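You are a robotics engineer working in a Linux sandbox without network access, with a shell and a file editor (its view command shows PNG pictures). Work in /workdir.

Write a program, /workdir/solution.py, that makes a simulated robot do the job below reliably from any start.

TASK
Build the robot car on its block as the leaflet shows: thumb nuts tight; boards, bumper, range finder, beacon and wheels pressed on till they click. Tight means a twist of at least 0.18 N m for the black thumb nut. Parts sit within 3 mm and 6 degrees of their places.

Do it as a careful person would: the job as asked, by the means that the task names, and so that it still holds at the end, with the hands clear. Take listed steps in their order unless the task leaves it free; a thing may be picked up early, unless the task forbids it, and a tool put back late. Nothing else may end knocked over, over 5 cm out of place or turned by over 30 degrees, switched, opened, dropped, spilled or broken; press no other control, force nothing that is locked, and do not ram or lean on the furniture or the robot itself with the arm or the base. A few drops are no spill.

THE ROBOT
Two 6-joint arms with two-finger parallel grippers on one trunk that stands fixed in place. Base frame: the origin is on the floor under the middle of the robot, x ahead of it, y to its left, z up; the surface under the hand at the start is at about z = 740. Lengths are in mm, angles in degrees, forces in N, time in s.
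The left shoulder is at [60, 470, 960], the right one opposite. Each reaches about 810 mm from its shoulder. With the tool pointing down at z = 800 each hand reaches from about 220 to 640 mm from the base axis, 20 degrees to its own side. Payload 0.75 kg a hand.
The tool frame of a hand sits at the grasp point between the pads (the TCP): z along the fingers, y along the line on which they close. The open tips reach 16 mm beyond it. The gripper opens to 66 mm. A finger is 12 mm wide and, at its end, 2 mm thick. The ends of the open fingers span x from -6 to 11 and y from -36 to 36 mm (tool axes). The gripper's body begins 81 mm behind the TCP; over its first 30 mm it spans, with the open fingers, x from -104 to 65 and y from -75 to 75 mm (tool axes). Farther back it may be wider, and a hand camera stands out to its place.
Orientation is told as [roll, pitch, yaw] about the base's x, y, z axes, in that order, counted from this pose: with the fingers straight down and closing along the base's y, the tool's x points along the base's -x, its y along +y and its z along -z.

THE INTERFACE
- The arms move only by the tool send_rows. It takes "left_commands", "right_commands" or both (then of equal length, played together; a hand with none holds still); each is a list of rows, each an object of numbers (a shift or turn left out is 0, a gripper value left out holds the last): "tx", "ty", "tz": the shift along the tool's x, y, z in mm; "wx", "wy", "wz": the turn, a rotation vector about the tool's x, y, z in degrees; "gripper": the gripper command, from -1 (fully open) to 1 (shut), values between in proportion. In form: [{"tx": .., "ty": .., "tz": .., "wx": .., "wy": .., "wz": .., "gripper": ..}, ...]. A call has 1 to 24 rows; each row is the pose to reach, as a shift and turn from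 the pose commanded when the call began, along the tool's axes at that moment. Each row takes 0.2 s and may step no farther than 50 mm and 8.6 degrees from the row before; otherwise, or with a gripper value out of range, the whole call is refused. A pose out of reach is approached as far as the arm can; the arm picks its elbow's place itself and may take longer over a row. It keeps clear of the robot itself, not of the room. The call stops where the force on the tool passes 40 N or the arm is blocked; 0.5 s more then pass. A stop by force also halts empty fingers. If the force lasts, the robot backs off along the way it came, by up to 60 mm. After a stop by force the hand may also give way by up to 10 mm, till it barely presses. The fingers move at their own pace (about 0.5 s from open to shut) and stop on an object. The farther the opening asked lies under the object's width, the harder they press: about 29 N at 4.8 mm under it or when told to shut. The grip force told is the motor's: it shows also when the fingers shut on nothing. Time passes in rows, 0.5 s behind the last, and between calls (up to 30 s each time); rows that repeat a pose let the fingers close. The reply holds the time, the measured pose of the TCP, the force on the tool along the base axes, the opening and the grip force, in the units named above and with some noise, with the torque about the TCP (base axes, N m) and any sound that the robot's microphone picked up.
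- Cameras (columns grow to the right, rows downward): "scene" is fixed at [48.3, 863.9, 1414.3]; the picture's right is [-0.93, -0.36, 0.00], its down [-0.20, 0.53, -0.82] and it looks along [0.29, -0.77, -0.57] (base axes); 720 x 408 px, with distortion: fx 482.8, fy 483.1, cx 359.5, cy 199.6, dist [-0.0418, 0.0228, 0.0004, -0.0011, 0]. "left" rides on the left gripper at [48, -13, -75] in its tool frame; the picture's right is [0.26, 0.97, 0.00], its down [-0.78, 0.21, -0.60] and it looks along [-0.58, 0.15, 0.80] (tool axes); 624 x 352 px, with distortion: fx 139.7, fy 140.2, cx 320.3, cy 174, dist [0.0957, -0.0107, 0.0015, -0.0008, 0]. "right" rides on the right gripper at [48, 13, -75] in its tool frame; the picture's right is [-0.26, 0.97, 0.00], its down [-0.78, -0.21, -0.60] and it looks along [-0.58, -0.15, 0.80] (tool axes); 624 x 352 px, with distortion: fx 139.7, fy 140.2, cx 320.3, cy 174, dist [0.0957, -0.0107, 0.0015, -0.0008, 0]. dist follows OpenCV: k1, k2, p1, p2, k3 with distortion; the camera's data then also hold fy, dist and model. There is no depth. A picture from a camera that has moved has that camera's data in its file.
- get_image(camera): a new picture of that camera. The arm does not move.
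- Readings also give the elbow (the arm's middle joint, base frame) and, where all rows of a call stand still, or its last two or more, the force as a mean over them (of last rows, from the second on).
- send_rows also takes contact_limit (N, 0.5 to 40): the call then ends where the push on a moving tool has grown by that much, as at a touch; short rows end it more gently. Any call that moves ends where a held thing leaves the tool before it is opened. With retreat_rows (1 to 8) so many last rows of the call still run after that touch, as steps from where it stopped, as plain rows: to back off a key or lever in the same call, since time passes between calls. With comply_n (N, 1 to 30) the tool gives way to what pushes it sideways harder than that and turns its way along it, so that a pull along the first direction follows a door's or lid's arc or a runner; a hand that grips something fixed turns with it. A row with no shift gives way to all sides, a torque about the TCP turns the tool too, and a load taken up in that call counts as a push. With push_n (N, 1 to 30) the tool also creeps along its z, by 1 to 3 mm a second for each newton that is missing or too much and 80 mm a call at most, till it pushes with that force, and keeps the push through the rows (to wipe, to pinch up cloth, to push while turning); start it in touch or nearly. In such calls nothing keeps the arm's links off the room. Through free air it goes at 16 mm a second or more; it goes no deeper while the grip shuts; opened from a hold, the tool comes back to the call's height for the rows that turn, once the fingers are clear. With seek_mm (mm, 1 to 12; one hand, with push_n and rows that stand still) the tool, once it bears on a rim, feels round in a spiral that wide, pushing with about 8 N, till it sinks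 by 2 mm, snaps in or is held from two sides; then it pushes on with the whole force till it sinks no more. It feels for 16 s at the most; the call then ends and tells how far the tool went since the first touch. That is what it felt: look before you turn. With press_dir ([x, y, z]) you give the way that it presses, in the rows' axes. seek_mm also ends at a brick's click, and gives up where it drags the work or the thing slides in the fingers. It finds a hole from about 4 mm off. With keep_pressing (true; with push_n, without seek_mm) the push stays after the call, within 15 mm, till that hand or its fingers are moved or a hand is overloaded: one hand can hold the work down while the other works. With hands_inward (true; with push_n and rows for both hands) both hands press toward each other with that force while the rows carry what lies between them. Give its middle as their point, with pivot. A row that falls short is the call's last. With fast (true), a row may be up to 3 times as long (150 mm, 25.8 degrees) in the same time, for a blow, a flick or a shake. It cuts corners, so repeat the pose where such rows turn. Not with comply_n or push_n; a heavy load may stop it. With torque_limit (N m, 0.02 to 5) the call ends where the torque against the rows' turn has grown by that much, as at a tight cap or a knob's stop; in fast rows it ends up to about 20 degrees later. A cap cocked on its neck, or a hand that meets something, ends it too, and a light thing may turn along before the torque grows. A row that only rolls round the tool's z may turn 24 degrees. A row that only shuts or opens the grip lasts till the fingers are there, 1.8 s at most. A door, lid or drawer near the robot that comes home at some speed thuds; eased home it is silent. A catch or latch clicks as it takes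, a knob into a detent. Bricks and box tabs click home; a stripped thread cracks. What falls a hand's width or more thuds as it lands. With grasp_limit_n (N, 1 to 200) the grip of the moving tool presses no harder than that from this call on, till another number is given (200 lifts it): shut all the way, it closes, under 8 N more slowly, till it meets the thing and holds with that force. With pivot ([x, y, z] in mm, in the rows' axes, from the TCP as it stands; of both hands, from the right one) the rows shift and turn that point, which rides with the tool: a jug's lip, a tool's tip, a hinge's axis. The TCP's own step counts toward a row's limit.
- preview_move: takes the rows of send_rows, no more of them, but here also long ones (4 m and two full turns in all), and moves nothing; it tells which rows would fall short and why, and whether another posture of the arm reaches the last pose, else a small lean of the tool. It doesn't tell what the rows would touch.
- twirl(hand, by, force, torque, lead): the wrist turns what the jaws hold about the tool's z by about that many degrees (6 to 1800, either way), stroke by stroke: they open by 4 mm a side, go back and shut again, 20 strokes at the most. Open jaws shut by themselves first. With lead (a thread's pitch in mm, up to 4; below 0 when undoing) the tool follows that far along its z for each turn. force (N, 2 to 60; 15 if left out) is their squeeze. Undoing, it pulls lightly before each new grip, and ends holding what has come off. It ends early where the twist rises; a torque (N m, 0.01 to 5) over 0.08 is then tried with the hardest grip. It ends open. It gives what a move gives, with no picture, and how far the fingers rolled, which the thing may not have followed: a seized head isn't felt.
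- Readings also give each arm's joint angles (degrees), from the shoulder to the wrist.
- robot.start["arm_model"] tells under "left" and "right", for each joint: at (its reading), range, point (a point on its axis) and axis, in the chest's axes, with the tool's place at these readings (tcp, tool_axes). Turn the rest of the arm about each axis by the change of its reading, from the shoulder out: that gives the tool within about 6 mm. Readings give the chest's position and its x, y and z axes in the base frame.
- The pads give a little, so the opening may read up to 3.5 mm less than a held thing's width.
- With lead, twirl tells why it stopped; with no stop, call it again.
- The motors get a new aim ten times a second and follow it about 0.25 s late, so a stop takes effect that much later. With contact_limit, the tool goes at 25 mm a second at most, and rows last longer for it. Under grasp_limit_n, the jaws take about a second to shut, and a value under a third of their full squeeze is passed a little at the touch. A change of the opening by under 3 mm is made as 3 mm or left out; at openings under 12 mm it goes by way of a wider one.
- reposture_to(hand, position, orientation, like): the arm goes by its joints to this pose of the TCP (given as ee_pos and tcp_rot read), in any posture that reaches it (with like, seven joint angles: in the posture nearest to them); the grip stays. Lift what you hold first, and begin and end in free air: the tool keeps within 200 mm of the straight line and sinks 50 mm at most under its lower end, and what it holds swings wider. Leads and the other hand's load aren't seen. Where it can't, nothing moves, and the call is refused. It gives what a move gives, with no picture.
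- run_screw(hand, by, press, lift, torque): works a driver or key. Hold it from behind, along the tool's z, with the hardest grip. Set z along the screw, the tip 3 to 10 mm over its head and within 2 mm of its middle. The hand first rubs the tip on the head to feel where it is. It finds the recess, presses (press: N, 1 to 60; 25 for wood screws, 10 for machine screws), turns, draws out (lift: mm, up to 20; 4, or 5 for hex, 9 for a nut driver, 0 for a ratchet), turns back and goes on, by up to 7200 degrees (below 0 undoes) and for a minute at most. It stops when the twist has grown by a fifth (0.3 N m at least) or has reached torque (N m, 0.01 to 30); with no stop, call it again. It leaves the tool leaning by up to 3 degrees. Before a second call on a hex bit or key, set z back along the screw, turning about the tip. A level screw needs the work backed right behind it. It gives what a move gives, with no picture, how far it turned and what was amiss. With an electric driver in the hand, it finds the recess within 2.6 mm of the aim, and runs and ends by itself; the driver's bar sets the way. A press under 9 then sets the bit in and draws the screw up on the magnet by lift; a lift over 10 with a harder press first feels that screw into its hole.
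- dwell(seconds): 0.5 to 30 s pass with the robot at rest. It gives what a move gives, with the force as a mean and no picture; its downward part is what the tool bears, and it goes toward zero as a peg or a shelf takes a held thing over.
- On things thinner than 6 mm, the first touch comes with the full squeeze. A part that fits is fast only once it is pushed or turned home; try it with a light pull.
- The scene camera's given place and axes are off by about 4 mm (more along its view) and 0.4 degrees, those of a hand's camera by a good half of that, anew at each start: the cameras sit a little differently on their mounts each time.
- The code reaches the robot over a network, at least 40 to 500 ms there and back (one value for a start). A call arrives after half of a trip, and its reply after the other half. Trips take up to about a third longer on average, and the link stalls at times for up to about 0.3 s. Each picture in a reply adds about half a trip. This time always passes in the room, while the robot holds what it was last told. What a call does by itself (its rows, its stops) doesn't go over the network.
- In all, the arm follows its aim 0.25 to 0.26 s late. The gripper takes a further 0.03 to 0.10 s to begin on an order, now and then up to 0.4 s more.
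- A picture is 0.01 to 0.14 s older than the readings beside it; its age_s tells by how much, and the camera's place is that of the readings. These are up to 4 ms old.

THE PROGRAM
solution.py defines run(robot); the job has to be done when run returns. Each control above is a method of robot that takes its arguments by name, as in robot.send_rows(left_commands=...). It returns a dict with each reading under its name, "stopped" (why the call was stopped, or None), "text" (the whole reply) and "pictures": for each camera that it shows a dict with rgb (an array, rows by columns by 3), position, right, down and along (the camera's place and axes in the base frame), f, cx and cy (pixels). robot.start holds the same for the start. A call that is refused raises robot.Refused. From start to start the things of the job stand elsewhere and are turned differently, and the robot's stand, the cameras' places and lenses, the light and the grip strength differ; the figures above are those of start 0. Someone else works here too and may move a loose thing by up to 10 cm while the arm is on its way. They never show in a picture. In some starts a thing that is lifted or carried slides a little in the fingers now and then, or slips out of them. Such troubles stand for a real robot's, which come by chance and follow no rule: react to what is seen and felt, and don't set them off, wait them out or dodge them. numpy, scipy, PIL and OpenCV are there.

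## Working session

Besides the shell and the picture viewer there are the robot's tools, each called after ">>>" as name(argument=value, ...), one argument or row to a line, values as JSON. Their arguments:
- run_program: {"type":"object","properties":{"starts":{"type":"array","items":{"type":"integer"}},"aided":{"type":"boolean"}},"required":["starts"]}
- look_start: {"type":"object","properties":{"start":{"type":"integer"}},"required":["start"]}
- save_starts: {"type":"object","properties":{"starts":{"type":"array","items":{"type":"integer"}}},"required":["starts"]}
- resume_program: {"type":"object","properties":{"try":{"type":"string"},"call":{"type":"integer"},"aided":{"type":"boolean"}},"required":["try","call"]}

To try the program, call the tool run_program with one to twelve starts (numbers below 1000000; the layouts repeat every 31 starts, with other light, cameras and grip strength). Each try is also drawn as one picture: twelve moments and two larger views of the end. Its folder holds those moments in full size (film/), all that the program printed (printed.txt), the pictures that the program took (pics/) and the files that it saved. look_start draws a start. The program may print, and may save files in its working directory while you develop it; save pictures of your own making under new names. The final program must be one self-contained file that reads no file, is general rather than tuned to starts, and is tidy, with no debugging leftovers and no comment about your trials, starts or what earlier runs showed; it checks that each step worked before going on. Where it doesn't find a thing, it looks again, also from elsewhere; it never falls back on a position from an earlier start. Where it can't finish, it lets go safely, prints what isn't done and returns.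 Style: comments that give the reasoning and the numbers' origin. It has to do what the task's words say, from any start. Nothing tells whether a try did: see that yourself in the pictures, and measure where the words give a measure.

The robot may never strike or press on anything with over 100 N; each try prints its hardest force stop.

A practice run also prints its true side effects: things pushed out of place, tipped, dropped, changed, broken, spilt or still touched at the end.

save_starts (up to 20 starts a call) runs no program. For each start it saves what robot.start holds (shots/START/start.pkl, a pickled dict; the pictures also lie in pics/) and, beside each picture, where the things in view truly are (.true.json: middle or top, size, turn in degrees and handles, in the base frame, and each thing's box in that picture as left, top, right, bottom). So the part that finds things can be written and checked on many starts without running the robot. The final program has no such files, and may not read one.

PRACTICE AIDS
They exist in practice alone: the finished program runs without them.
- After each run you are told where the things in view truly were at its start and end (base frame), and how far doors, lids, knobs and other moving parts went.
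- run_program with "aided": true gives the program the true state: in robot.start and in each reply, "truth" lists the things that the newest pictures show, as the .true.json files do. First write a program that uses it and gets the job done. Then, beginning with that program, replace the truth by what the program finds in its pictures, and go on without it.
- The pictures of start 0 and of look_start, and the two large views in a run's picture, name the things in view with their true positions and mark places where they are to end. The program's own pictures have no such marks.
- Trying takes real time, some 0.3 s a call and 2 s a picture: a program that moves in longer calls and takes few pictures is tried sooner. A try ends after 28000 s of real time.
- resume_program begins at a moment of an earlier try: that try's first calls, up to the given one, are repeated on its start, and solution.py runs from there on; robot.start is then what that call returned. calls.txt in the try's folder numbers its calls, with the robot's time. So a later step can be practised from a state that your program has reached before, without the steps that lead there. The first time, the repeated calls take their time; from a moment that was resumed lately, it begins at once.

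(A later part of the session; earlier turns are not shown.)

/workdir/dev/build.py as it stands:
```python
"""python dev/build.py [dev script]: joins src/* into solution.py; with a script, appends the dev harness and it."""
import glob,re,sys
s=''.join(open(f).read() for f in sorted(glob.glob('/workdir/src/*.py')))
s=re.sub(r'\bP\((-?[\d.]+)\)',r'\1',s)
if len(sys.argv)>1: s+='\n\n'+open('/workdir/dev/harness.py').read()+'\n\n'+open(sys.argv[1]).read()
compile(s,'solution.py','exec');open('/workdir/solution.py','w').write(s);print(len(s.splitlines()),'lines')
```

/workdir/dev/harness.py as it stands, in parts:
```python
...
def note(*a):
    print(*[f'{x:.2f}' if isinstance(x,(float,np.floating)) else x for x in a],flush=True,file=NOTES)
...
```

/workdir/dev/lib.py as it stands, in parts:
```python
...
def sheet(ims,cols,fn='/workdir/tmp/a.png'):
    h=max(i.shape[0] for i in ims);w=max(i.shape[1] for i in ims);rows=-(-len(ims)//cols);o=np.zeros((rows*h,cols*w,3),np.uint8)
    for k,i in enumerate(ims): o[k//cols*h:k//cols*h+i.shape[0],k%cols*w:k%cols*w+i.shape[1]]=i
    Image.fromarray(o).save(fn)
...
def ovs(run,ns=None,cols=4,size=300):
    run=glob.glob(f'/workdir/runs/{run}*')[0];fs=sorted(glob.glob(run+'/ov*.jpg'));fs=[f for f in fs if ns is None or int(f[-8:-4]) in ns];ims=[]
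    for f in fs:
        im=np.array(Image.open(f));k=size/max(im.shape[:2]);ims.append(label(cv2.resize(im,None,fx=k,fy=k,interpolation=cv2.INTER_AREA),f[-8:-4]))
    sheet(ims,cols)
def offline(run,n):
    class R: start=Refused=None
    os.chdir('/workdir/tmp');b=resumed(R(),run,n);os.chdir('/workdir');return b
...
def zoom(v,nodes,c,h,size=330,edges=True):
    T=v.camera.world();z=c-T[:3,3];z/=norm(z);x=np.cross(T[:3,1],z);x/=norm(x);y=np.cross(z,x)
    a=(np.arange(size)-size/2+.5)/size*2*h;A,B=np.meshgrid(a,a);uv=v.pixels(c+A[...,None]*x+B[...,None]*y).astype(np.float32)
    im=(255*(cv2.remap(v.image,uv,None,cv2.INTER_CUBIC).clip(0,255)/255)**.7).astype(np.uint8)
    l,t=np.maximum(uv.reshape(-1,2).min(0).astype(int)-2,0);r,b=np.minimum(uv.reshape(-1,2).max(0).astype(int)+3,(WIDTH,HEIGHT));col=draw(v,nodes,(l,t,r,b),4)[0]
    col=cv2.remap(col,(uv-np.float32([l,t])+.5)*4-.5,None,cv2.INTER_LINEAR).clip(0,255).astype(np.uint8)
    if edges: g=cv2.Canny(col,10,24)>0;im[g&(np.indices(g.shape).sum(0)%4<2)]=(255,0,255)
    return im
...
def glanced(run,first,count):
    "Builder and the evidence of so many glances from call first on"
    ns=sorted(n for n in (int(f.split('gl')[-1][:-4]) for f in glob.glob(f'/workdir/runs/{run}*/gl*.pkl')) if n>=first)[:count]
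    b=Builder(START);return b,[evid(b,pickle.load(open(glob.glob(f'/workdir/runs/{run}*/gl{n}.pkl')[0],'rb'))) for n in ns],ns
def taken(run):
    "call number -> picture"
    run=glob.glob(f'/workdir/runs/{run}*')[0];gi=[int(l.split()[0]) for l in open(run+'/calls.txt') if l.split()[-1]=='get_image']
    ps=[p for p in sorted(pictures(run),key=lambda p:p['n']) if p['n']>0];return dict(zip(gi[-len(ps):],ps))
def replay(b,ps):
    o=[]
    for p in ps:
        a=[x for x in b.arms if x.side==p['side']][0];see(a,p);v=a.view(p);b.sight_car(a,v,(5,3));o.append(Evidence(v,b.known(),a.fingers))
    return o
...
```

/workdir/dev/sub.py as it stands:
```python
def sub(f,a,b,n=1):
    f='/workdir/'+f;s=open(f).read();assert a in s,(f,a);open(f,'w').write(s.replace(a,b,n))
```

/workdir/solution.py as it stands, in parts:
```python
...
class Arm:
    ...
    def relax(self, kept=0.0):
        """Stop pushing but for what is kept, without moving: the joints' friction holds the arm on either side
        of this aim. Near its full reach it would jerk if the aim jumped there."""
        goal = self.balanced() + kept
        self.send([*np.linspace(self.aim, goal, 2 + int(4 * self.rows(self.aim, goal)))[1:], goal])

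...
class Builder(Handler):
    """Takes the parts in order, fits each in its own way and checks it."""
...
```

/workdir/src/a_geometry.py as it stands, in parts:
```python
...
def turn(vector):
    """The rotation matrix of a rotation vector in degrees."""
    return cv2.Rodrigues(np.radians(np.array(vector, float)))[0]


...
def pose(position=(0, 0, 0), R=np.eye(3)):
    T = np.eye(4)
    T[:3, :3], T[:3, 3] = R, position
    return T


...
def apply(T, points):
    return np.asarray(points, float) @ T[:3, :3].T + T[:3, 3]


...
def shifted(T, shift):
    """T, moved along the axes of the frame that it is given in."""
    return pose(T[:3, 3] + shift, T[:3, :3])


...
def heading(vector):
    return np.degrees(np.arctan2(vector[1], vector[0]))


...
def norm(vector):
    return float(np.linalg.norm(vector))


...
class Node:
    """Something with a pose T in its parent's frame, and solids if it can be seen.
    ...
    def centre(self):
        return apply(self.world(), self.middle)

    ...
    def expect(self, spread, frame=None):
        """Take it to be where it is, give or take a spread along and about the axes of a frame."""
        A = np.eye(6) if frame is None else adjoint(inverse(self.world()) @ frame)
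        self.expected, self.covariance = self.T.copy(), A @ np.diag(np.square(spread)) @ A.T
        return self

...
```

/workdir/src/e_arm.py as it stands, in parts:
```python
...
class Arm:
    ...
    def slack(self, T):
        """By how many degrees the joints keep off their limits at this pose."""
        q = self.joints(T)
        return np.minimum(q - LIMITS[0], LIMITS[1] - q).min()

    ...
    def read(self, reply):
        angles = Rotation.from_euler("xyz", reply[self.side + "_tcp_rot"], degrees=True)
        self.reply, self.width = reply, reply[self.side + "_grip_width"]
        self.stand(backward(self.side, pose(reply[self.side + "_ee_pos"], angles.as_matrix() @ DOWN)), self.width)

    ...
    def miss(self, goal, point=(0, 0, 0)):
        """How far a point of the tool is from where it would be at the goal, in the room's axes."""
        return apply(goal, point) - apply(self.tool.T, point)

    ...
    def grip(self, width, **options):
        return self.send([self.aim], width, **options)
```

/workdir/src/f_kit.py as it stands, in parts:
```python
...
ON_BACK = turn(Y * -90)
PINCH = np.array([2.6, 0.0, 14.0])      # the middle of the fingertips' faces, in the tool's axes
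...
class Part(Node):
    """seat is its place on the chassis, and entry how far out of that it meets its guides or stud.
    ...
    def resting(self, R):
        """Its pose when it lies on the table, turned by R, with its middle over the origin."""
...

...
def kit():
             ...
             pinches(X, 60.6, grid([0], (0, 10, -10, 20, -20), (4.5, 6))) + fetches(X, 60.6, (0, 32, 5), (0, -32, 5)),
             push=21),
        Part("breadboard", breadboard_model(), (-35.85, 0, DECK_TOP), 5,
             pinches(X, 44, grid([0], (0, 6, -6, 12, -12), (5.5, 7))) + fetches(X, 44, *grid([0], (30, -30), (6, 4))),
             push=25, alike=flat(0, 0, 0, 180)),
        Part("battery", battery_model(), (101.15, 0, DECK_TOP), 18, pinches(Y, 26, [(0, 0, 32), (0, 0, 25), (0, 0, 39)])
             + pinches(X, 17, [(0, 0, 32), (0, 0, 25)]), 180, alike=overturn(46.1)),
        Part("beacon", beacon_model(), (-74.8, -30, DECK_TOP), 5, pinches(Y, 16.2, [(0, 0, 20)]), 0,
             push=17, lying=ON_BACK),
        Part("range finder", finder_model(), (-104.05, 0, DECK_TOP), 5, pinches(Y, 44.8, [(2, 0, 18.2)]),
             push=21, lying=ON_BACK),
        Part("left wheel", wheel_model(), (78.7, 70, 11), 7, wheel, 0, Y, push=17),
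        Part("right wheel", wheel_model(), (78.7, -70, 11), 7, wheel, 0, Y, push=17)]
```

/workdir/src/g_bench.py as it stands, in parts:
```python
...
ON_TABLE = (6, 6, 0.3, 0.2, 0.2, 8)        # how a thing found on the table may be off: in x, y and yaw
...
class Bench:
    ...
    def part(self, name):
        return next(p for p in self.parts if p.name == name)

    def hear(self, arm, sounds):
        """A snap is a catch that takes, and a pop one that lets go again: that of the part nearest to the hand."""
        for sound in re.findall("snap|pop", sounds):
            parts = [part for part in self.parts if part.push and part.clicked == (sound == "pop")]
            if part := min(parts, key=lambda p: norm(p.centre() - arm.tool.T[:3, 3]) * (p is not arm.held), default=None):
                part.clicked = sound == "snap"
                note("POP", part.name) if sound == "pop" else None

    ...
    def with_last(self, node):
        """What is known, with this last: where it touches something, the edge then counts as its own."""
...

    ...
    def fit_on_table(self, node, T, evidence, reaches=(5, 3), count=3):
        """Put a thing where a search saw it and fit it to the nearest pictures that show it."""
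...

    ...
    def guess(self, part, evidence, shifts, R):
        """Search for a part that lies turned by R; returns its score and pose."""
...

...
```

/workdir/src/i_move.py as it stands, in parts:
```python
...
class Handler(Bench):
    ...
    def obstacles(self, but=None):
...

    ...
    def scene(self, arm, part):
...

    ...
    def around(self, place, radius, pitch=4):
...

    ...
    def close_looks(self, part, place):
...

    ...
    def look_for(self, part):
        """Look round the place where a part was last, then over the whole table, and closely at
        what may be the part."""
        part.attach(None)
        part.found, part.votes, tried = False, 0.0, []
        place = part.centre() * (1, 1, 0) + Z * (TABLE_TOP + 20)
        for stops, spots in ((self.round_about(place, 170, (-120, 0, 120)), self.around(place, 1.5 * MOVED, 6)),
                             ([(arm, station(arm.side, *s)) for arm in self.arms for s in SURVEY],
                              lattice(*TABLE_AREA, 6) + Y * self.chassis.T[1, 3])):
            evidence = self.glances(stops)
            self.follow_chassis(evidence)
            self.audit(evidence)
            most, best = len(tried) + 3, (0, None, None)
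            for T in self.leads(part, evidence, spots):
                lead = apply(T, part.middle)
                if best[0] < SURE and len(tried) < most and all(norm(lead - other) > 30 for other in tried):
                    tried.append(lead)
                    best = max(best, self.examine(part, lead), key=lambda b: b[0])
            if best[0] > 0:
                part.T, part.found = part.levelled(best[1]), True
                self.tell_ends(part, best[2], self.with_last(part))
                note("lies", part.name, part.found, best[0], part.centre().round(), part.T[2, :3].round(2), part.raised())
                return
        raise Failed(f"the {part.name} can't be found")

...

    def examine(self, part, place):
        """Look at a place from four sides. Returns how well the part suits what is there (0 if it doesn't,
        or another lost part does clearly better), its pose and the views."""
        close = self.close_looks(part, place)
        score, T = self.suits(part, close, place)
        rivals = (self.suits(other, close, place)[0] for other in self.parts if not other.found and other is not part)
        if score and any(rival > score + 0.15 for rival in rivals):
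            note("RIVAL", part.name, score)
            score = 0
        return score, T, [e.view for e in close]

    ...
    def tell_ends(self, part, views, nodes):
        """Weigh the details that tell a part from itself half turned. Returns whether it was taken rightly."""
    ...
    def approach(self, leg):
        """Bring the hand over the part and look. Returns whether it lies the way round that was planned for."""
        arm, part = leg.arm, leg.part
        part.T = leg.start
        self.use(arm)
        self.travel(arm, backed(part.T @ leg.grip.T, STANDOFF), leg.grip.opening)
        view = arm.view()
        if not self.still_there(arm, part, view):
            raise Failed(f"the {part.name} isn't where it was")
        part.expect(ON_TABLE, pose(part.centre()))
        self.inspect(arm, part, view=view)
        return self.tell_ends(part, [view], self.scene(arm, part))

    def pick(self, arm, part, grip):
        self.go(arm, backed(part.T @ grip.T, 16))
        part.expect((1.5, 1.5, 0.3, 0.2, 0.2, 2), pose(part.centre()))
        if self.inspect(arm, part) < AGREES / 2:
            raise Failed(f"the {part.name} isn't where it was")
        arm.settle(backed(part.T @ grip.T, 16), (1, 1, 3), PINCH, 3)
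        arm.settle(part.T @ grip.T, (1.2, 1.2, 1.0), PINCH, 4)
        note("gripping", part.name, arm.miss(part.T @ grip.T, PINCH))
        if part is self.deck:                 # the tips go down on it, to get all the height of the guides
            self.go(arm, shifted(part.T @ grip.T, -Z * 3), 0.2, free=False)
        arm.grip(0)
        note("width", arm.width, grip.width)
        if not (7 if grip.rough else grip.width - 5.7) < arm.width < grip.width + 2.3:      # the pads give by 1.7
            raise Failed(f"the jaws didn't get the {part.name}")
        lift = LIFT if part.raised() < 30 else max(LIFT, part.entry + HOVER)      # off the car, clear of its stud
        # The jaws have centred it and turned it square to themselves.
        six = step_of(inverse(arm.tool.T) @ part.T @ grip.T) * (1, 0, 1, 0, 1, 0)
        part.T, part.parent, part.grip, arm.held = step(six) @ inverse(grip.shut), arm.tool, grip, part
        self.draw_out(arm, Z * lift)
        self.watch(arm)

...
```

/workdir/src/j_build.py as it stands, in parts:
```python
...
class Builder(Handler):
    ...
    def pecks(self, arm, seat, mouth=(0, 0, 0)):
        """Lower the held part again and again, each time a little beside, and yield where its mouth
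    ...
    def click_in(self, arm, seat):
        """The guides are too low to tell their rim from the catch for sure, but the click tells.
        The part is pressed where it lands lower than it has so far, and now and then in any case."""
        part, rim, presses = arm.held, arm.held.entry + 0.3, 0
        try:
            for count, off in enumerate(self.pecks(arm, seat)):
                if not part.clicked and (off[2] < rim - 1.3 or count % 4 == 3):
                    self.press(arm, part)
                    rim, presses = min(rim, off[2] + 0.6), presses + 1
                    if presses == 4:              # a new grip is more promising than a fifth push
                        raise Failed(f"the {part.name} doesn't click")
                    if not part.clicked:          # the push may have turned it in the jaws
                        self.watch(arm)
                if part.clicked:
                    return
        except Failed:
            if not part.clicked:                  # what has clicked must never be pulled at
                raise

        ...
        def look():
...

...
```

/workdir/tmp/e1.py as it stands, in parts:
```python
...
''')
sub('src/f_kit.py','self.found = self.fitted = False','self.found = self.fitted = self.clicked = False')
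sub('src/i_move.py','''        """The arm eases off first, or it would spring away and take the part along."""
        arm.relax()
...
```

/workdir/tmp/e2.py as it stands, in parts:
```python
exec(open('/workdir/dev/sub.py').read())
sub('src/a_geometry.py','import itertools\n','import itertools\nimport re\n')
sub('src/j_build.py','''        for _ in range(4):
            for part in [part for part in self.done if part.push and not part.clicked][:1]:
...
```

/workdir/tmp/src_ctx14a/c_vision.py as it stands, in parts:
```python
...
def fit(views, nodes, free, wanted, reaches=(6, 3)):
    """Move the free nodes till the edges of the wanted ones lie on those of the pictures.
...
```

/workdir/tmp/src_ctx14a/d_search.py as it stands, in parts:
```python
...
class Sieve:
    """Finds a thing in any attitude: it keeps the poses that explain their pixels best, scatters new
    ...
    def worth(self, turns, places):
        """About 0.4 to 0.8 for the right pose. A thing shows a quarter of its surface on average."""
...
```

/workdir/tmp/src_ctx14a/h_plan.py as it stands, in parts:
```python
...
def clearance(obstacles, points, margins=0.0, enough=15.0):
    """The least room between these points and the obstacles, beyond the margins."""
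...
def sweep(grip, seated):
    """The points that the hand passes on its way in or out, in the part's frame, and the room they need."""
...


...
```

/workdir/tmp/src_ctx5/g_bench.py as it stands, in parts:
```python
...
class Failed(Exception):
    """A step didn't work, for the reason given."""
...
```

View /workdir/tmp/a.png

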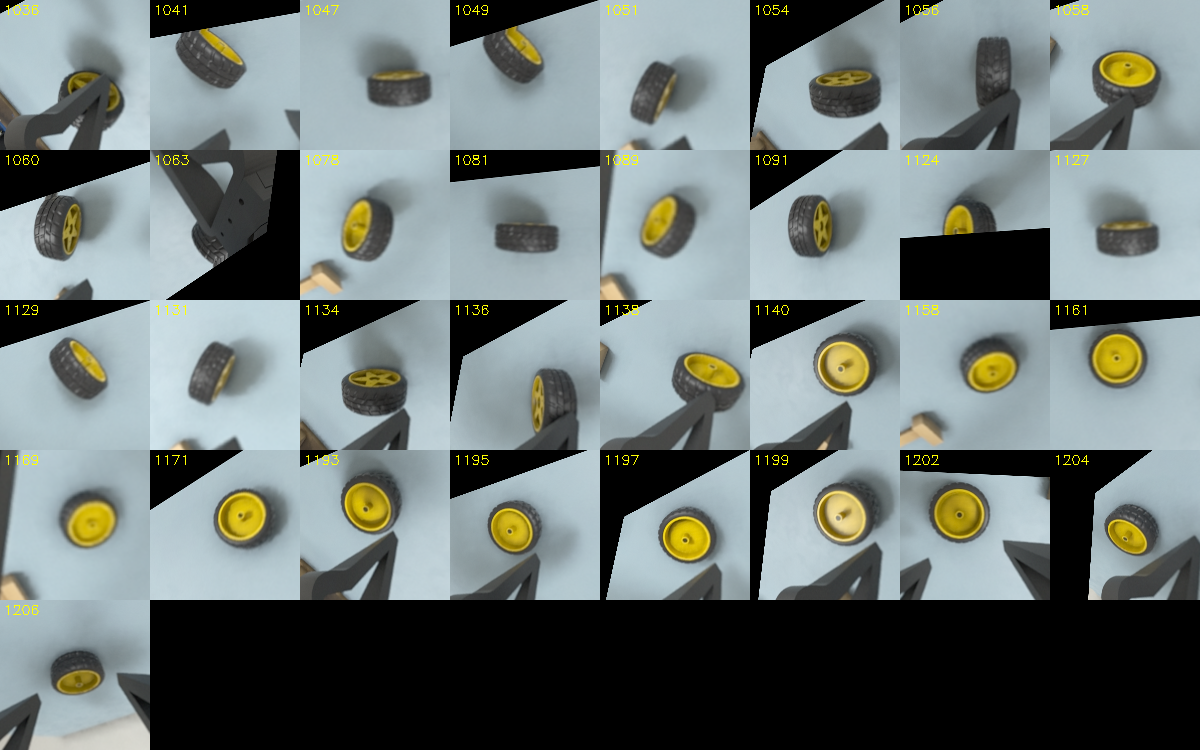

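```bash
cd /workdir && n=$(grep -n "^leg right wheel" runs/070_start48/notes.txt | head -1 | cut -d: -f1); sed -n "$n,+32p" runs/070_start48/notes.txt | cut -c1-120; sed -n 95,222p src/d_search.py
```

```text
leg right wheel right 8.95 True lean [25, 36] [ 0.  0. 27.] slant 6 
there? right wheel 0.03 else 0.43 59.12 24.45
TROUBLE the right wheel isn't where it was
chassis? [0.42 0.42 0.42] [-0.2   1.44 -0.74  0.55  0.24  0.11] 
examine right wheel 0.29 0.17 -0.26 [ 549. -207.  757.] [-1.  -0.2 -0.2]
examine right wheel 0.33 0.12 -0.26 [ 556. -207.  758.] [ 0.7  0.5 -0.5]
examine right wheel 0.26 0.06 -0.25 [ 559. -213.  749.] [-0.5  0.9 -0. ]
examine right wheel 0.26 0.04 -0.27 [ 561. -210.  748.] [ 0.1  0.7 -0.7]
examine right wheel 0.33 0.18 -0.19 [ 549. -207.  757.] [ 0.  -0.2  1. ]
examine right wheel 0.33 0.05 -0.25 [ 559. -214.  753.] [-0.6  0.8 -0.1]
examine right wheel 0.16 0.05 0.03 [ 552. -209.  773.] [-1.  -0.  -0.3]
examine right wheel 0.22 0.18 0.03 [ 560. -207.  772.] [ 0.9  0.  -0.5]
examine right wheel 0.20 0.05 0.05 [ 558. -207.  753.] [ 0. -1. -0.]
examine right wheel 0.10 0.06 0.10 [ 558. -213.  773.] [ 0.4 -0.   0.9]
examine right wheel 0.13 0.04 0.10 [ 551. -208.  772.] [-0.  0.  1.]
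examine right wheel 0.23 0.05 0.05 [ 558. -208.  753.] [ 0. -1.  0.]
examine right wheel 0.11 0.07 -0.19 [762. -98. 768.] [ 0.4 -0.1 -0.9]
examine right wheel 0.09 0.06 -0.15 [766. -94. 769.] [-0.5 -0.1 -0.9]
examine right wheel 0.07 0.04 -0.03 [768. -92. 772.] [-0.5  0.6 -0.6]
examine right wheel 0.07 0.05 -0.15 [764. -85. 770.] [-0.2 -0.9  0.4]
examine right wheel 0.12 0.05 0.01 [762. -97. 770.] [0.3 0.  0.9]
examine right wheel 0.09 0.04 -0.18 [763. -94. 767.] [-0.8  0.6 -0.3]
examine right wheel 0.07 0.06 0.01 [758. -98. 773.] [ 0.4 -0.  -0.9]
examine right wheel 0.06 0.05 0.01 [761. -98. 773.] [-0.6  0.  -0.8]
examine right wheel 0.03 0.05 0.05 [762. -84. 753.] [-0. -1.  0.]
examine right wheel 0.02 0.06 0.08 [759. -92. 772.] [0.9 0.  0.5]
examine right wheel 0.05 0.06 0.05 [759. -89. 773.] [-1.   0.   0.1]
examine right wheel 0.10 0.04 0.10 [759. -99. 773.] [0.4 0.  0.9]
examine right wheel 0.05 0.18 -0.27 [536.  28. 760.] [-0.9 -0.2 -0.4]
examine right wheel 0.03 0.21 -0.20 [534.  26. 763.] [ 0.4 -0.4  0.8]
examine right wheel 0.04 0.14 -0.20 [533.  25. 762.] [0.3 0.6 0.7]
examine right wheel 0.06 0.14 -0.19 [532.  19. 763.] [ 0.4 -0.2  0.9]
examine right wheel 0.03 0.10 -0.22 [536.  27. 758.] [ 0.4  0.9 -0. ]

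def oddness(evidence, points):
    """How unexplained each point looks on the whole, over the pictures that show it."""
    total, weight = np.zeros((2, len(points)))
    for e in evidence:
        p = apply(inverse(e.view.camera.T), points)
        index, shows = e.pixels(p)
        away = np.linalg.norm(p, axis=1)
        w = shows * (away < FARTHEST) / away ** 2
        total, weight = total + w * e.unexplained.take(index), weight + w
    return total / (weight + 1e-9)


def scores(evidence, skin, poses, shifts):
    """For each pose and shift of a thing, how much better it explains its pixels (-1 to 1)."""
    points, normals, colours, area = skin
    palette, colour_of = np.unique(colours, axis=0, return_inverse=True)
    total, weight = np.zeros((2, len(poses), len(shifts)), np.float32)
    for e in evidence:
        eye = inverse(e.view.camera.T)
        moved = np.float32(shifts @ eye[:3, :3].T)
        centres = moved + apply(eye @ poses[0], points.mean(0))
        away = np.linalg.norm(centres, axis=1)
        near = np.nonzero((away < FARTHEST) & (centres[:, 2] > 0.2 * away))[0]
        if not len(near):
            continue
        toward = np.float32(-centres[near] / away[near, None] ** 3 * area * FOCAL ** 2)
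        gains = e.gains(palette)
        for k, T in enumerate(poses):
            up = normals @ T[2, :3] > -0.5
            M = eye @ T
            index, shows = e.pixels(moved[near, None] + np.float32(apply(M, points[up])))
            w = np.maximum(toward @ np.float32(M[:3, :3] @ normals[up].T), 0) * shows
            total[k, near] += (w * gains.take(index + colour_of.ravel()[up] * WIDTH * HEIGHT)).sum(1)
            weight[k, near] += w.sum(1)
    return total / (weight + area * len(points) * 0.03)      # a glimpse of a corner counts for little


def lattice(xs, ys, pitch):
    return grid(np.arange(xs[0], xs[1] + 0.1, pitch), np.arange(ys[0], ys[1] + 0.1, pitch), [0])


def relief(nodes):
    """How high things rise over the table, as a map with cells of 1 mm."""
    heights = np.zeros(MAP_SIZE, np.uint8)
    for corners in sorted((apply(n.world(), s.corners) for n in nodes for s in n.solids), key=lambda c: c[:, 2].max()):
        outline = cv2.convexHull(np.stack(on_map(corners)[::-1], 1))
        cv2.fillConvexPoly(heights, outline, int(np.clip(corners[:, 2].max() - TABLE_TOP, 0, 255)))
    return heights


def on_map(points):
    return tuple(np.int32(points[..., k] - MAP_CORNER[k]).clip(0, MAP_SIZE[k] - 1) for k in (0, 1))


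def search(evidence, skin, rests, yaws, shifts):
    """The best of these resting poses, turns and shifts, then of finer steps round it."""
    points = apply(rests[0], skin[0])
    middle = points.mean(0)
    shifts = shifts[oddness(evidence, shifts + middle) > 0.4]
    if not len(shifts):
        return -1.0, None
    # A thing has table round it; a patch of something large and unknown has not.
    ring = np.c_[circle(middle[:2], np.linalg.norm(points - middle, axis=1).max() + 10, 12), np.full(12, TABLE_TOP)]
    crowded = oddness(evidence, (shifts[:, None] + ring).reshape(-1, 3)).reshape(-1, 12).mean(1)
    poses = [flat(0, 0, 0, yaw) @ rest for rest in rests for yaw in yaws]
    for _ in range(2):
        table = scores(evidence, skin, [shifted(T, shifts[0]) for T in poses], shifts - shifts[0]) - 0.3 * crowded
        k, n = np.unravel_index(table.argmax(), table.shape)
        best, score, crowded = shifted(poses[k], shifts[n]), float(table[k, n]), np.ravel(crowded)[n % np.size(crowded)]
        poses = [flat(0, 0, 0, yaw) @ poses[k] for yaw in ((-9, -6, -3, 0, 3, 6, 9) if len(yaws) > 1 else (0,))]
        shifts = shifts[n] + lattice((-6, 6), (-6, 6), 1.5)
    return score, best


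class Sieve:
    """Finds a thing in any attitude: it keeps the poses that explain their pixels best, scatters new
    ones round them, and so on, ever more closely."""

    def __init__(self, evidence, node):
        points, normals, colours, _ = surface(node.solids, 160)
        palette, colour_of = np.unique(colours, axis=0, return_inverse=True)
        self.points, self.normals = np.float32(points - node.middle), np.float32(normals)
        self.ring = np.float32(np.c_[circle((0, 0), node.radius + 10, 12), np.zeros(12)])
        self.evidence, self.gains = evidence, [e.gains(palette) for e in evidence]
        self.middle, self.radius, self.page = node.middle, node.radius, colour_of.ravel() * WIDTH * HEIGHT
        self.random = np.random.default_rng(0)

    def worth(self, turns, places):
        """About 0.4 to 0.8 for the right pose. A thing shows a quarter of its surface on average."""
        total, weight = np.zeros((2, len(places)))
        for e, gains in zip(self.evidence, self.gains):
            eye = inverse(e.view.camera.T)
            centres = np.float32(apply(eye, places))
            away = np.linalg.norm(centres, axis=1)
            near = np.nonzero((away < FARTHEST) & (centres[:, 2] > 0.2 * away))[0]
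            R, centres, away = np.float32(eye[:3, :3] @ turns[near]).swapaxes(1, 2), centres[near, None], away[near]
            (index, shows), (ring, ring_shows) = e.pixels(self.points @ R + centres), e.pixels(self.ring + centres)
            facing = np.maximum(-((self.normals @ R) @ centres.swapaxes(1, 2))[..., 0] / away[:, None], 0)
            gain = 4 * (facing * shows * gains.take(index + self.page)).mean(1)
            total[near] += (gain - (ring_shows * e.unexplained.take(ring)).mean(1) / 2) / away ** 2
            weight[near] += e.view.usable.take(index).mean(1) / away ** 2
        return total / (weight + 1 / FARTHEST ** 2)

    def refine(self, turns, places, spreads, count):
        """Returns the best pose's worth and that pose. Spreads are in mm, and thrice that in degrees."""
        for spread in (*spreads, 0):
            worth = self.worth(turns, places)
            best = np.argsort(-worth)[np.arange(count) % min(count // 30, len(worth))]
            noise = self.random.normal(0, spread, (count, 6)) * (np.arange(count) >= count // 30)[:, None]
            turns = Rotation.from_rotvec(3 * noise[:, 3:], degrees=True).as_matrix() @ turns[best]
            places = places[best] + noise[:, :3]
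        return worth.max(), pose(places[0], turns[0]) @ pose(-self.middle)

    def leads(self, cells):
        """The best poses in up to eight different spots among these cells, the best first."""
        turns, leads = Rotation.from_quat(self.random.normal(size=(12000, 4))).as_matrix(), []
        places = self.random.choice(cells, len(turns))
        worth = self.worth(turns, places)
        while len(leads) < 8 and worth.max() > 0:
            near = np.linalg.norm(places - places[worth.argmax()], axis=1) < 25
            leads.append(self.refine(turns[near], places[near], (5, 4, 3, 2, 1.5), 1200))
            worth[near | (np.linalg.norm(places - apply(leads[-1][1], self.middle), axis=1) < self.radius)] = 0
        return [T for _, T in sorted(leads, key=lambda lead: -lead[0])]

    def near(self, place, turns):
        """The best pose near this place and one of these turns, after its worth."""
        return self.refine(np.array(turns), np.tile(place, (len(turns), 1)), (3, 2, 1.5, 1), 270 + 30 * len(turns))
```

```bash
cd /workdir && sed -n 110,237p src/g_bench.py; cat > tmp/q.py <<'E'
exec(open('/workdir/dev/lib.py').read())
np.set_printoptions(precision=2,suppress=True,linewidth=200)
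run='070_start48'
b,ev,ns=glanced(run,1054,4);print(ns)
w=b.part('right wheel')
views=[e.view for e in ev]
sv=Sieve(ev,w)
res=[]
for x in (550,560,570):
  for y in (-215,-205):
    for yaw in range(0,360,30):
        T=shifted(w.resting(turn(Z*yaw)),(x,y,0));w.T=T;w.expect(ON_TABLE,pose(w.centre()))
        ag=fit(views,b.with_last(w),[w],[w],(8,5,3))[w][0]
        res.append((ag,sv.worth(w.T[None,:3,:3],w.centre()[None])[0],w.centre(),heading(w.T[:3,1]),w.T))
res.sort(key=lambda r:-r[0]-r[1])
for r in res[:4]: print(r[:4])
w.T=res[0][4]
sheet([zoom(v,b.with_last(w),w.centre(),70,300) for v in views],4)
E
python tmp/q.py
```

```text
                          [flat(0, 0, CHASSIS_TOP)], range(-12, 13, 6), lattice((420, 640), (-170, 170), 6))
            if T is None:
                continue
            if self.chassis not in self.fixed:
                self.block.T = self.chassis.T = flat(*T[:3, 3])
                self.table.T = flat(0, T[1, 3], 0)
                self.fixed += [self.block, self.chassis, self.studs]
            # First by its outline alone: from far off, one guide would be taken for the next.
            outline = [self.block, Node("plate", np.eye(4), self.chassis.solids[:2], self.chassis)]
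            arm.sight(view, [self.table] + outline + arm.fingers, [], outline, (20, 20, 14, 10, 6),
                      self.chassis.T @ inverse(T) @ arm.tool.T)
            arm.covariance = np.diag(arm.UNKNOWN ** 2)      # that step was too long to be linear
            agreement = self.sight_car(arm, view, (6, 4, 3))
            note("chassis", arm.side, step_of(T), agreement, arm.error[:9], arm.blur)
            if agreement > 0.25:
                break
            arm.forget()
        else:
            raise Failed("the chassis wasn't found")
        if arm is self.arms[0]:                # the search's coarse place needn't stay in the frame
            self.block.T = self.chassis.T = shifted(self.chassis.T, -arm.error[6:9] * (1, 1, 0))
            arm.error[6:8] = 0
            arm.stand(arm.q, arm.width)
        evidence = [Evidence(view, self.known(), arm.fingers)]
        across = wrap(heading(self.chassis.T[:3, 3] - SHOULDERS[arm.side]) + 90, 180)
        return evidence + [self.glance(arm, T, (10, 6, 3))
                           for T in self.viewpoints(arm, self.chassis.T[:3, 3], 130, (-across, 180 - across))]

    def glance(self, arm, T=None, reaches=(5, 3)):
        if T is not None:
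            arm.follow(arm.arc(T), width=FULLY_OPEN)
        view = arm.view()
        self.sight_car(arm, view, reaches)
        return Evidence(view, self.known(), arm.fingers)

    def park(self, arm):
        arm.follow(arm.arc(station(arm.side, *PARKED)))

    def survey(self):
        evidence = []
        for arm in self.arms:
            arm.anchor()
        self.park(self.arms[1])
        for arm in self.arms:
            evidence += self.calibrate(arm)
            evidence += [self.glance(arm, station(arm.side, *s)) for s in SURVEY]
            self.park(arm)
        return evidence

    def fit_on_table(self, node, T, evidence, reaches=(5, 3), count=3):
        """Put a thing where a search saw it and fit it to the nearest pictures that show it."""
        node.T, node.parent = T, None
        node.expect(ON_TABLE, pose(node.centre()))
        return fit(showing(node, evidence)[:count], self.with_last(node), [node], [node], reaches)[node][0]

    def explain(self, node, evidence):
        for e in evidence:
            e.explain(self.known(), e.view.window([node], 4))

    def find_leaflet(self, evidence):
        """Its lower edge is a line with bare table before it and at its ends, and none behind it."""
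        cells = lattice((540, 900), (-540, 540), 6)
        odd = oddness(evidence, cells + Z * (TABLE_TOP + 2)).reshape(61, -1)
        behind = lattice((6, 30), (-204, 204), 12)
        bare = np.vstack([lattice((-18, -6), (-204, 204), 12), lattice((0, 12), (-246, -222), 6),
                          lattice((0, 12), (222, 246), 6)])
        shifts, best = lattice((620, 800), (-240, 240), 6), (0.3, None)
        for yaw in range(-24, 25, 2):
            at = [((shifts[:, None] + apply(flat(0, 0, 0, yaw), p) - cells[0]) / 6 + 0.5).astype(int)
                  for p in (behind, bare)]
            inside, outside = (odd[i[..., 0].clip(0, 60), i[..., 1]].mean(1) for i in at)
            k = (inside - outside).argmax()
            best = max(best, (inside[k] - outside[k], flat(*shifts[k, :2], TABLE_TOP, yaw)), key=lambda b: b[0])
        if best[1] is not None:
            self.fit_on_table(self.leaflet, best[1], evidence, (10, 6, 4), 5)
            note("leaflet", best[0], step_of(best[1]), step_of(self.leaflet.T))
            self.fixed.append(self.leaflet)
            self.explain(self.leaflet, evidence)

    def guess(self, part, evidence, shifts, R):
        """Search for a part that lies turned by R; returns its score and pose."""
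        period = part.period if abs((R @ part.axis)[2]) > 0.9 else 360
        return search(evidence, part.skin, [part.resting(R)], range(0, period or 1, 15), shifts)

    def judge(self, part, T, evidence):
        """Fit a guess, and the same turned end for end. Returns the better one's agreement and pose.

        A wheel or the breadboard looks alike both ways from afar, so it is taken to face as it did.
        """
        faced, middle, fits = part.T[:3, :3] @ Y, pose(apply(T, part.middle)), []
        for start in (T, middle @ flat(0, 0, 0, 180) @ inverse(middle) @ T):
            if (part.axis[2] and part is not self.breadboard) or start[:3, 1] @ faced > -0.01 or abs(start[2, 1]) > 0.7:
                fits.append((self.fit_on_table(part, start, evidence), part.T))
        return max(fits, key=lambda f: f[0])

    def find_all(self, evidence):
        """What explains the most comes first, so that no small part is seen in a corner of a big one."""
        self.find_leaflet(evidence)
        shifts = {part: lattice(*TABLE_AREA, 5) + Y * self.chassis.T[1, 3] for part in self.parts}
        shifts[self.deck] -= Z * self.stand.low[2]
        guesses, tries = {}, dict.fromkeys(self.parts, 4)
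        while wanted := [p for p in self.parts if not p.found and tries[p]]:
            for part in wanted:
                if part not in guesses:
                    guesses[part] = self.guess(part, evidence, shifts[part], part.lying)
            part = max(wanted, key=lambda p: (guesses[p][0] - 0.15) * p.size)
            _, T = guesses.pop(part)
            if T is None:
                tries[part] = 0
                continue
            tries[part] -= 1
            part.T = np.eye(4)
            agreement, part.T = self.judge(part, T, evidence)
            note("find", part.name, agreement, part.centre().round(), round(heading(part.T[:3, 0])))
            if agreement > AGREES:
                part.found = True
                self.explain(part, evidence)
                guesses = {p: g for p, g in guesses.items() if g[1] is None
                           or norm(apply(g[1], p.middle) - part.centre()) > (p.size + part.size) / 2}
            else:
                shifts[part] = shifts[part][np.linalg.norm((shifts[part] - apply(T, part.middle))[:, :2], axis=1) > 20]
        for kind in ("motor", "wheel"):                       # of a pair, each lies on its own side
            left, right = self.part("left " + kind), self.part("right " + kind)
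            if left.found and right.found and left.centre()[1] < right.centre()[1]:
                left.T, right.T = right.T, left.T
        if self.deck.found:
            self.stand.T = self.deck.T.copy()
            self.fixed.append(self.stand)
[]
(np.float64(0.0), np.float64(0.0), array([ 550.  , -215.  ,  772.36]), np.float64(90.0))
(np.float64(0.0), np.float64(0.0), array([ 550.  , -215.  ,  772.36]), np.float64(120.00000000000001))
(np.float64(0.0), np.float64(0.0), array([ 550.  , -215.  ,  772.36]), np.float64(149.99999999999997))
(np.float64(0.0), np.float64(0.0), array([ 550.  , -215.  ,  772.36]), np.float64(180.0))Traceback (most recent call last):
  File "/workdir/tmp/q.py", line 18, in <module>
    sheet([zoom(v,b.with_last(w),w.centre(),70,300) for v in views],4)
    ~~~~~^^^^^^^^^^^^^^^^^^^^^^^^^^^^^^^^^^^^^^^^^^^^^^^^^^^^^^^^^^^^^
  File "<string>", line 11, in sheet
ValueError: max() iterable argument is empty
```

View /workdir/tmp/a.png

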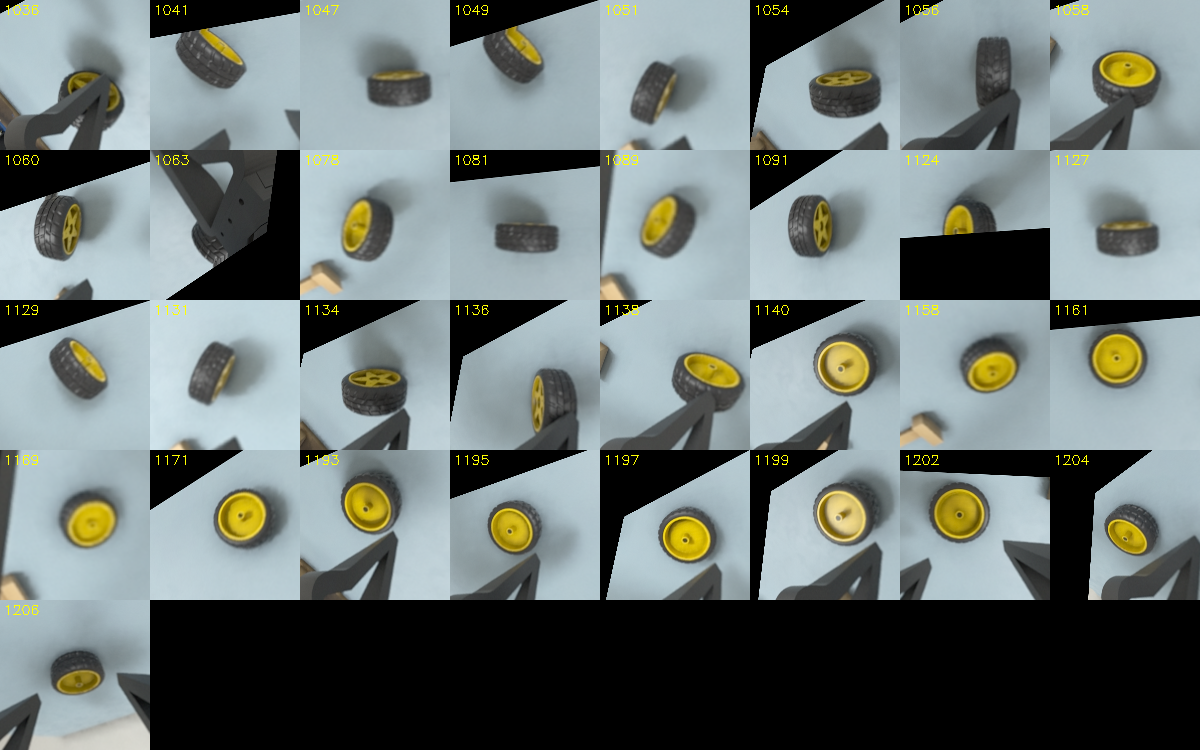

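```bash
cd /workdir && cat > tmp/q.py <<'E'
exec(open('/workdir/dev/lib.py').read())
np.set_printoptions(precision=1,suppress=True,linewidth=200)
run='070_start48'
T=taken(run)
b=offline(run,1032);w=b.part('right wheel');w.found=False
ks=[1036,1041,1047,1049,1051,1054,1056,1058,1060,1078,1089,1091,1127,1129,1131,1134,1136,1138]
ev=replay(b,[T[k] for k in ks]);ims=[]
L={int(l.split()[0]):l.split()[1] for l in open(glob.glob(f'/workdir/runs/{run}*')[0]+'/calls.txt') if l.split()[0].isdigit()}
for k,e in zip(ks,ev):
    _,G=b.guess(w,[e],b.around(np.array([570,-215,0]),90),np.eye(3))
    if G is None: print(k,None);continue
    ag=b.fit_on_table(w,G,[e],(8,5,3));print(k,L[k],round(ag,2),w.centre(),round(heading(w.T[:3,1])%180))
E
python tmp/q.py
```

```text
1036 2778.4 0.0 [ 558.  -222.5  772.4] 21
1041 2795.9 0.56 [ 543.7 -222.   772.5] 130
1047 2809.9 0.57 [ 542.9 -221.4  772.3] 130
1049 2816.4 0.53 [ 543.2 -221.5  772.3] 130
1051 2823.0 0.58 [ 542.9 -221.7  772.3] 129
1054 2836.1 0.54 [ 543.5 -221.   772.5] 130
1056 2842.0 0.11 [ 573.2 -188.4  772.4] 114
1058 2847.7 0.2 [ 570.1 -210.1  772.4] 124
1060 2853.6 0.59 [ 560.  -207.6  772.5] 128
1078 2917.8 0.57 [ 559.2 -208.1  772.3] 127
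1089 2951.2 0.56 [ 559.7 -206.9  772.3] 125
1091 2956.0 0.63 [ 560.3 -207.2  772.3] 128
1127 3071.4 0.55 [ 560.1 -207.8  772.3] 127
1129 3078.0 0.58 [ 559.8 -207.4  772.3] 128
1131 3084.6 0.58 [ 560.2 -207.7  772.3] 127
1134 3097.8 0.29 [ 559.9 -207.4  772.3] 131
1136 3103.5 0.08 [ 580.1 -167.1  772.4] 106
1138 3109.2 0.38 [ 593.5 -190.9  772.5] 115
```

```bash
cd /workdir && rm -rf tmp/src_ctx15a && cp -r src tmp/src_ctx15a && cat dev/sub.py && cat > tmp/e.py <<'E'
exec(open('/workdir/dev/sub.py').read())
sub('src/f_kit.py','''             push=17, lying=ON_BACK),
        Part("range finder"''','''             push=21, lying=ON_BACK),
        Part("range finder"''')
sub('src/f_kit.py','''[(2, 0, 18.2)]),
             push=21, lying=ON_BACK),''','''[(2, 0, 18.2)]),
             push=29, lying=ON_BACK),''')
sub('src/f_kit.py','''(78.7, 70, 11), 7, wheel, 0, Y, push=17)''','''(78.7, 70, 11), 7, wheel, 0, Y, push=21)''')
sub('src/f_kit.py','''(78.7, -70, 11), 7, wheel, 0, Y, push=17)''','''(78.7, -70, 11), 7, wheel, 0, Y, push=21)''')
sub('src/g_bench.py','''            parts = [part for part in self.parts if part.push and part.clicked == (sound == "pop")]
            if part := min(parts, key=lambda p: norm(p.centre() - arm.tool.T[:3, 3]) * (p is not arm.held), default=None):
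                part.clicked = sound == "snap"
''','''            if parts := [part for part in self.parts if part.push and part.clicked == (sound == "pop")]:
                part = min(parts, key=lambda p: norm(p.centre() - arm.tool.T[:3, 3]) * (p is not arm.held))
                part.clicked = sound == "snap"
''')
sub('src/j_build.py','''        part, rim, presses = arm.held, arm.held.entry + 0.3, 0
        try:
            for count, off in enumerate(self.pecks(arm, seat)):''','''        part, rim, presses = arm.held, arm.held.entry + 0.3, 0
        stray = X * 0.8 * abs(part.out[1])        # mm that the arm gives to the rear as it goes sideways with a wheel
        try:
            for count, off in enumerate(self.pecks(arm, shifted(seat, -stray))):''')
sub('src/i_move.py','''                    best = max(best, self.examine(part, lead), key=lambda b: b[0])''','''                    best = max(best, self.examine(part, T), key=lambda b: b[0])''')
sub('src/i_move.py','''    def examine(self, part, place):
        """Look at a place from four sides. Returns how well the part suits what is there (0 if it doesn't,
        or another lost part does clearly better), its pose and the views."""
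        close = self.close_looks(part, place)
''','''    def examine(self, part, lead):
        """Look at a lead from four sides. Returns how well the part suits what is there (0 if it doesn't,
        or another lost part does clearly better), its pose and the views."""
        place = apply(lead, part.middle)
        self.unseen.append(Node("lead", lead, part.solids))      # whatever it is, the hands have to go round it
        close = self.close_looks(part, place)
        self.unseen.pop()
''')
sub('src/i_move.py','''        """Bring the hand over the part and look. Returns whether it lies the way round that was planned for."""''',
'''        """Bring the hand over the part and look. Returns whether the plan still holds: the part may lie the other
        way round, or so turned that a leaning hand has no room."""''')
sub('src/i_move.py','''        return self.tell_ends(part, [view], self.scene(arm, part))

    def pick''','''        swept, margins = sweep(leg.grip, False)
        room = clearance(self.obstacles(part), apply(part.T, swept), margins / 2)
        note("REPLAN", room, arm.slack(part.T @ leg.grip.T)) if room <= -1 or arm.slack(part.T @ leg.grip.T) <= -2 else None
        return self.tell_ends(part, [view], self.scene(arm, part)) and room > -1 and arm.slack(part.T @ leg.grip.T) > -2

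    def pick''')
sub('src/i_move.py','''        if part is self.deck:                 # the tips go down''','''        if norm(arm.miss(part.T @ grip.T, PINCH)) > 10:
            raise Failed(f"something keeps the hand from the {part.name}")
        if part is self.deck:                 # the tips go down''')
E
python tmp/e.py && cat tmp/inj3.py && cat tmp/full.py && sed -n 1,39p dev/harness.py | cut -c1-200
```

```text
def sub(f,a,b,n=1):
    f='/workdir/'+f;s=open(f).read();assert a in s,(f,a);open(f,'w').write(s.replace(a,b,n))
START_NO=int(os.getcwd().split('start')[-1]) if 'runs' in os.getcwd() else -1
_let_go=Handler.let_go;PRIED=[]
def let_go(b,arm,opening,parent=None):
    p=arm.held
    if p and p.clicked and p.name=='controller board' and START_NO in (63,64) and not PRIED:
        PRIED.append(1);T=arm.tool.T
        for ang in (4,8,12):
            arm.follow(arm.line(shifted(T@pose(PINCH)@pose(R=turn(Y*ang*(1 if START_NO==63 else -1)))@pose(-PINCH),Z*ang)),0.2,free=False)
            note('PRY',ang,p.clicked,arm.miss(T))
            if not p.clicked: break
        arm.follow(arm.line(shifted(T,Z*1.5)),0.2,free=False);note('PRY back',p.clicked)
    _let_go(b,arm,opening,parent)
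Handler.let_go=let_go
_click=Builder.click_in
def click_in(b,arm,seat):
    global PECKS
    if 'wheel' in arm.held.name and START_NO in (48,49) and arm.held.name not in PRIED:
        PRIED.append(arm.held.name);keep=PECKS
        PECKS=[(x,y,0) for y in (0,0.8,-0.8) for x in (0,0.8,-0.8,1.6,-1.6)]
        try:
            for off in b.pecks(arm,seat):
                if arm.held.clicked: break
        except Failed as e: note('MAP END',e)
        PECKS=keep
        if arm.held.clicked: return
    _click(b,arm,seat)
Builder.click_in=click_in
_run=run
def run(robot):
    import traceback
    build=Builder.build
    def logged(b):
        try: build(b);note('DONE')
        except Exception as e: note('FAILED',e,'' if isinstance(e,Failed) else traceback.format_exc());raise
    Builder.build=logged
    _run(Proxy(robot))
import pickle,time,os,sys
np.set_printoptions(suppress=True,linewidth=220,precision=2)
class Proxy:
    "counts and logs calls"
    def __init__(s,robot,n=0,verbose=False):
        s.robot,s.n,s.start,s.Refused,s.verbose,s.log=robot,n,robot.start,robot.Refused,verbose,open('log.txt','w')
    def __getattr__(s,name):
        def call(**kw):
            r=getattr(s.robot,name)(**kw);s.n+=1
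            a={k:(len(v) if k.endswith('commands') else v) for k,v in kw.items()}
            print('####',s.n,name,a,'\n',r.get('text'),file=s.log,flush=True)
            return r
        return call
def _cls(n): return globals()[n]
def _new(n): c=globals()[n];return c.__new__(c)
class _Named:
    pass
class Saver(pickle.Pickler):
    def persistent_id(s,o):
        if isinstance(o,Proxy): return 'robot'
        if (isinstance(o,type) or callable(o)) and globals().get(getattr(o,'__name__',''),None) is o and getattr(o,'__module__',None)==_cls.__module__: return 'g:'+o.__name__
class Loader(pickle.Unpickler):
    robot=None
    def persistent_load(s,p): return Loader.robot if p=='robot' else globals()[p[2:]]
def dump(o,f):
    with open(f,'wb') as h: Saver(h).dump(o)
def overlay(v,nodes,window=None,s=2,gamma=.75):
    window=window or (0,0,WIDTH,HEIGHT);l,t,r,b=window
    col,near,num,_=draw(v,nodes,window,s)
    im=cv2.resize(v.image[t:b,l:r],None,fx=s,fy=s,interpolation=cv2.INTER_CUBIC).clip(0,255);im=(255*(im/255)**gamma).astype(np.uint8)
    g=col.sum(2);e=np.zeros(g.shape,bool);e[:,1:]|=np.abs(np.diff(g,axis=1))>14;e[1:]|=np.abs(np.diff(g,axis=0))>14
    im[e]=(0.5*im[e]+0.5*np.array([255,40,255])).astype(np.uint8);return im
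def note(*a):
    print(*[f'{x:.2f}' if isinstance(x,(float,np.floating)) else x for x in a],flush=True,file=NOTES)
NOTES=open('notes.txt','a') if 'runs' in os.getcwd() else sys.stdout
SHOW=[0]
def debug(b,arm,view,nodes,part,agreement,before,was):
    n=getattr(arm.robot,'n',0);f=lambda v:'['+' '.join(f'{x:.1f}' for x in v)+']'
    ref=max((x for x in agreement if x is not part),key=lambda x:agreement[x][1])
```

```bash
cd /workdir && cat > tmp/inj4.py <<'E'
START_NO=int(os.getcwd().split('start')[-1]) if 'runs' in os.getcwd() else -1
WANT={69:['controller board','left wheel'],70:['breadboard','driver board'],71:['range finder','controller board'],72:['beacon','bumper']}.get(START_NO,[])
FAKED=[]
_press=Builder.press
def press(b,arm,part):
    if part.name in WANT and part.name not in FAKED:
        FAKED.append(part.name);part.clicked=True;part.fake=True;note('FAKE',part.name);arm.relax();return
    _press(b,arm,part)
Builder.press=press
_refit=Builder.refit
def refit(b):
    for p in b.done:
        if getattr(p,'fake',0): p.fake=False;p.clicked=False
    _refit(b)
Builder.refit=refit
E
cat tmp/inj4.py tmp/full.py > tmp/inj4f.py && python dev/build.py tmp/inj4f.py && python -c "import ast;ast.parse(open('solution.py').read())"
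```

```text
2824 lines
```

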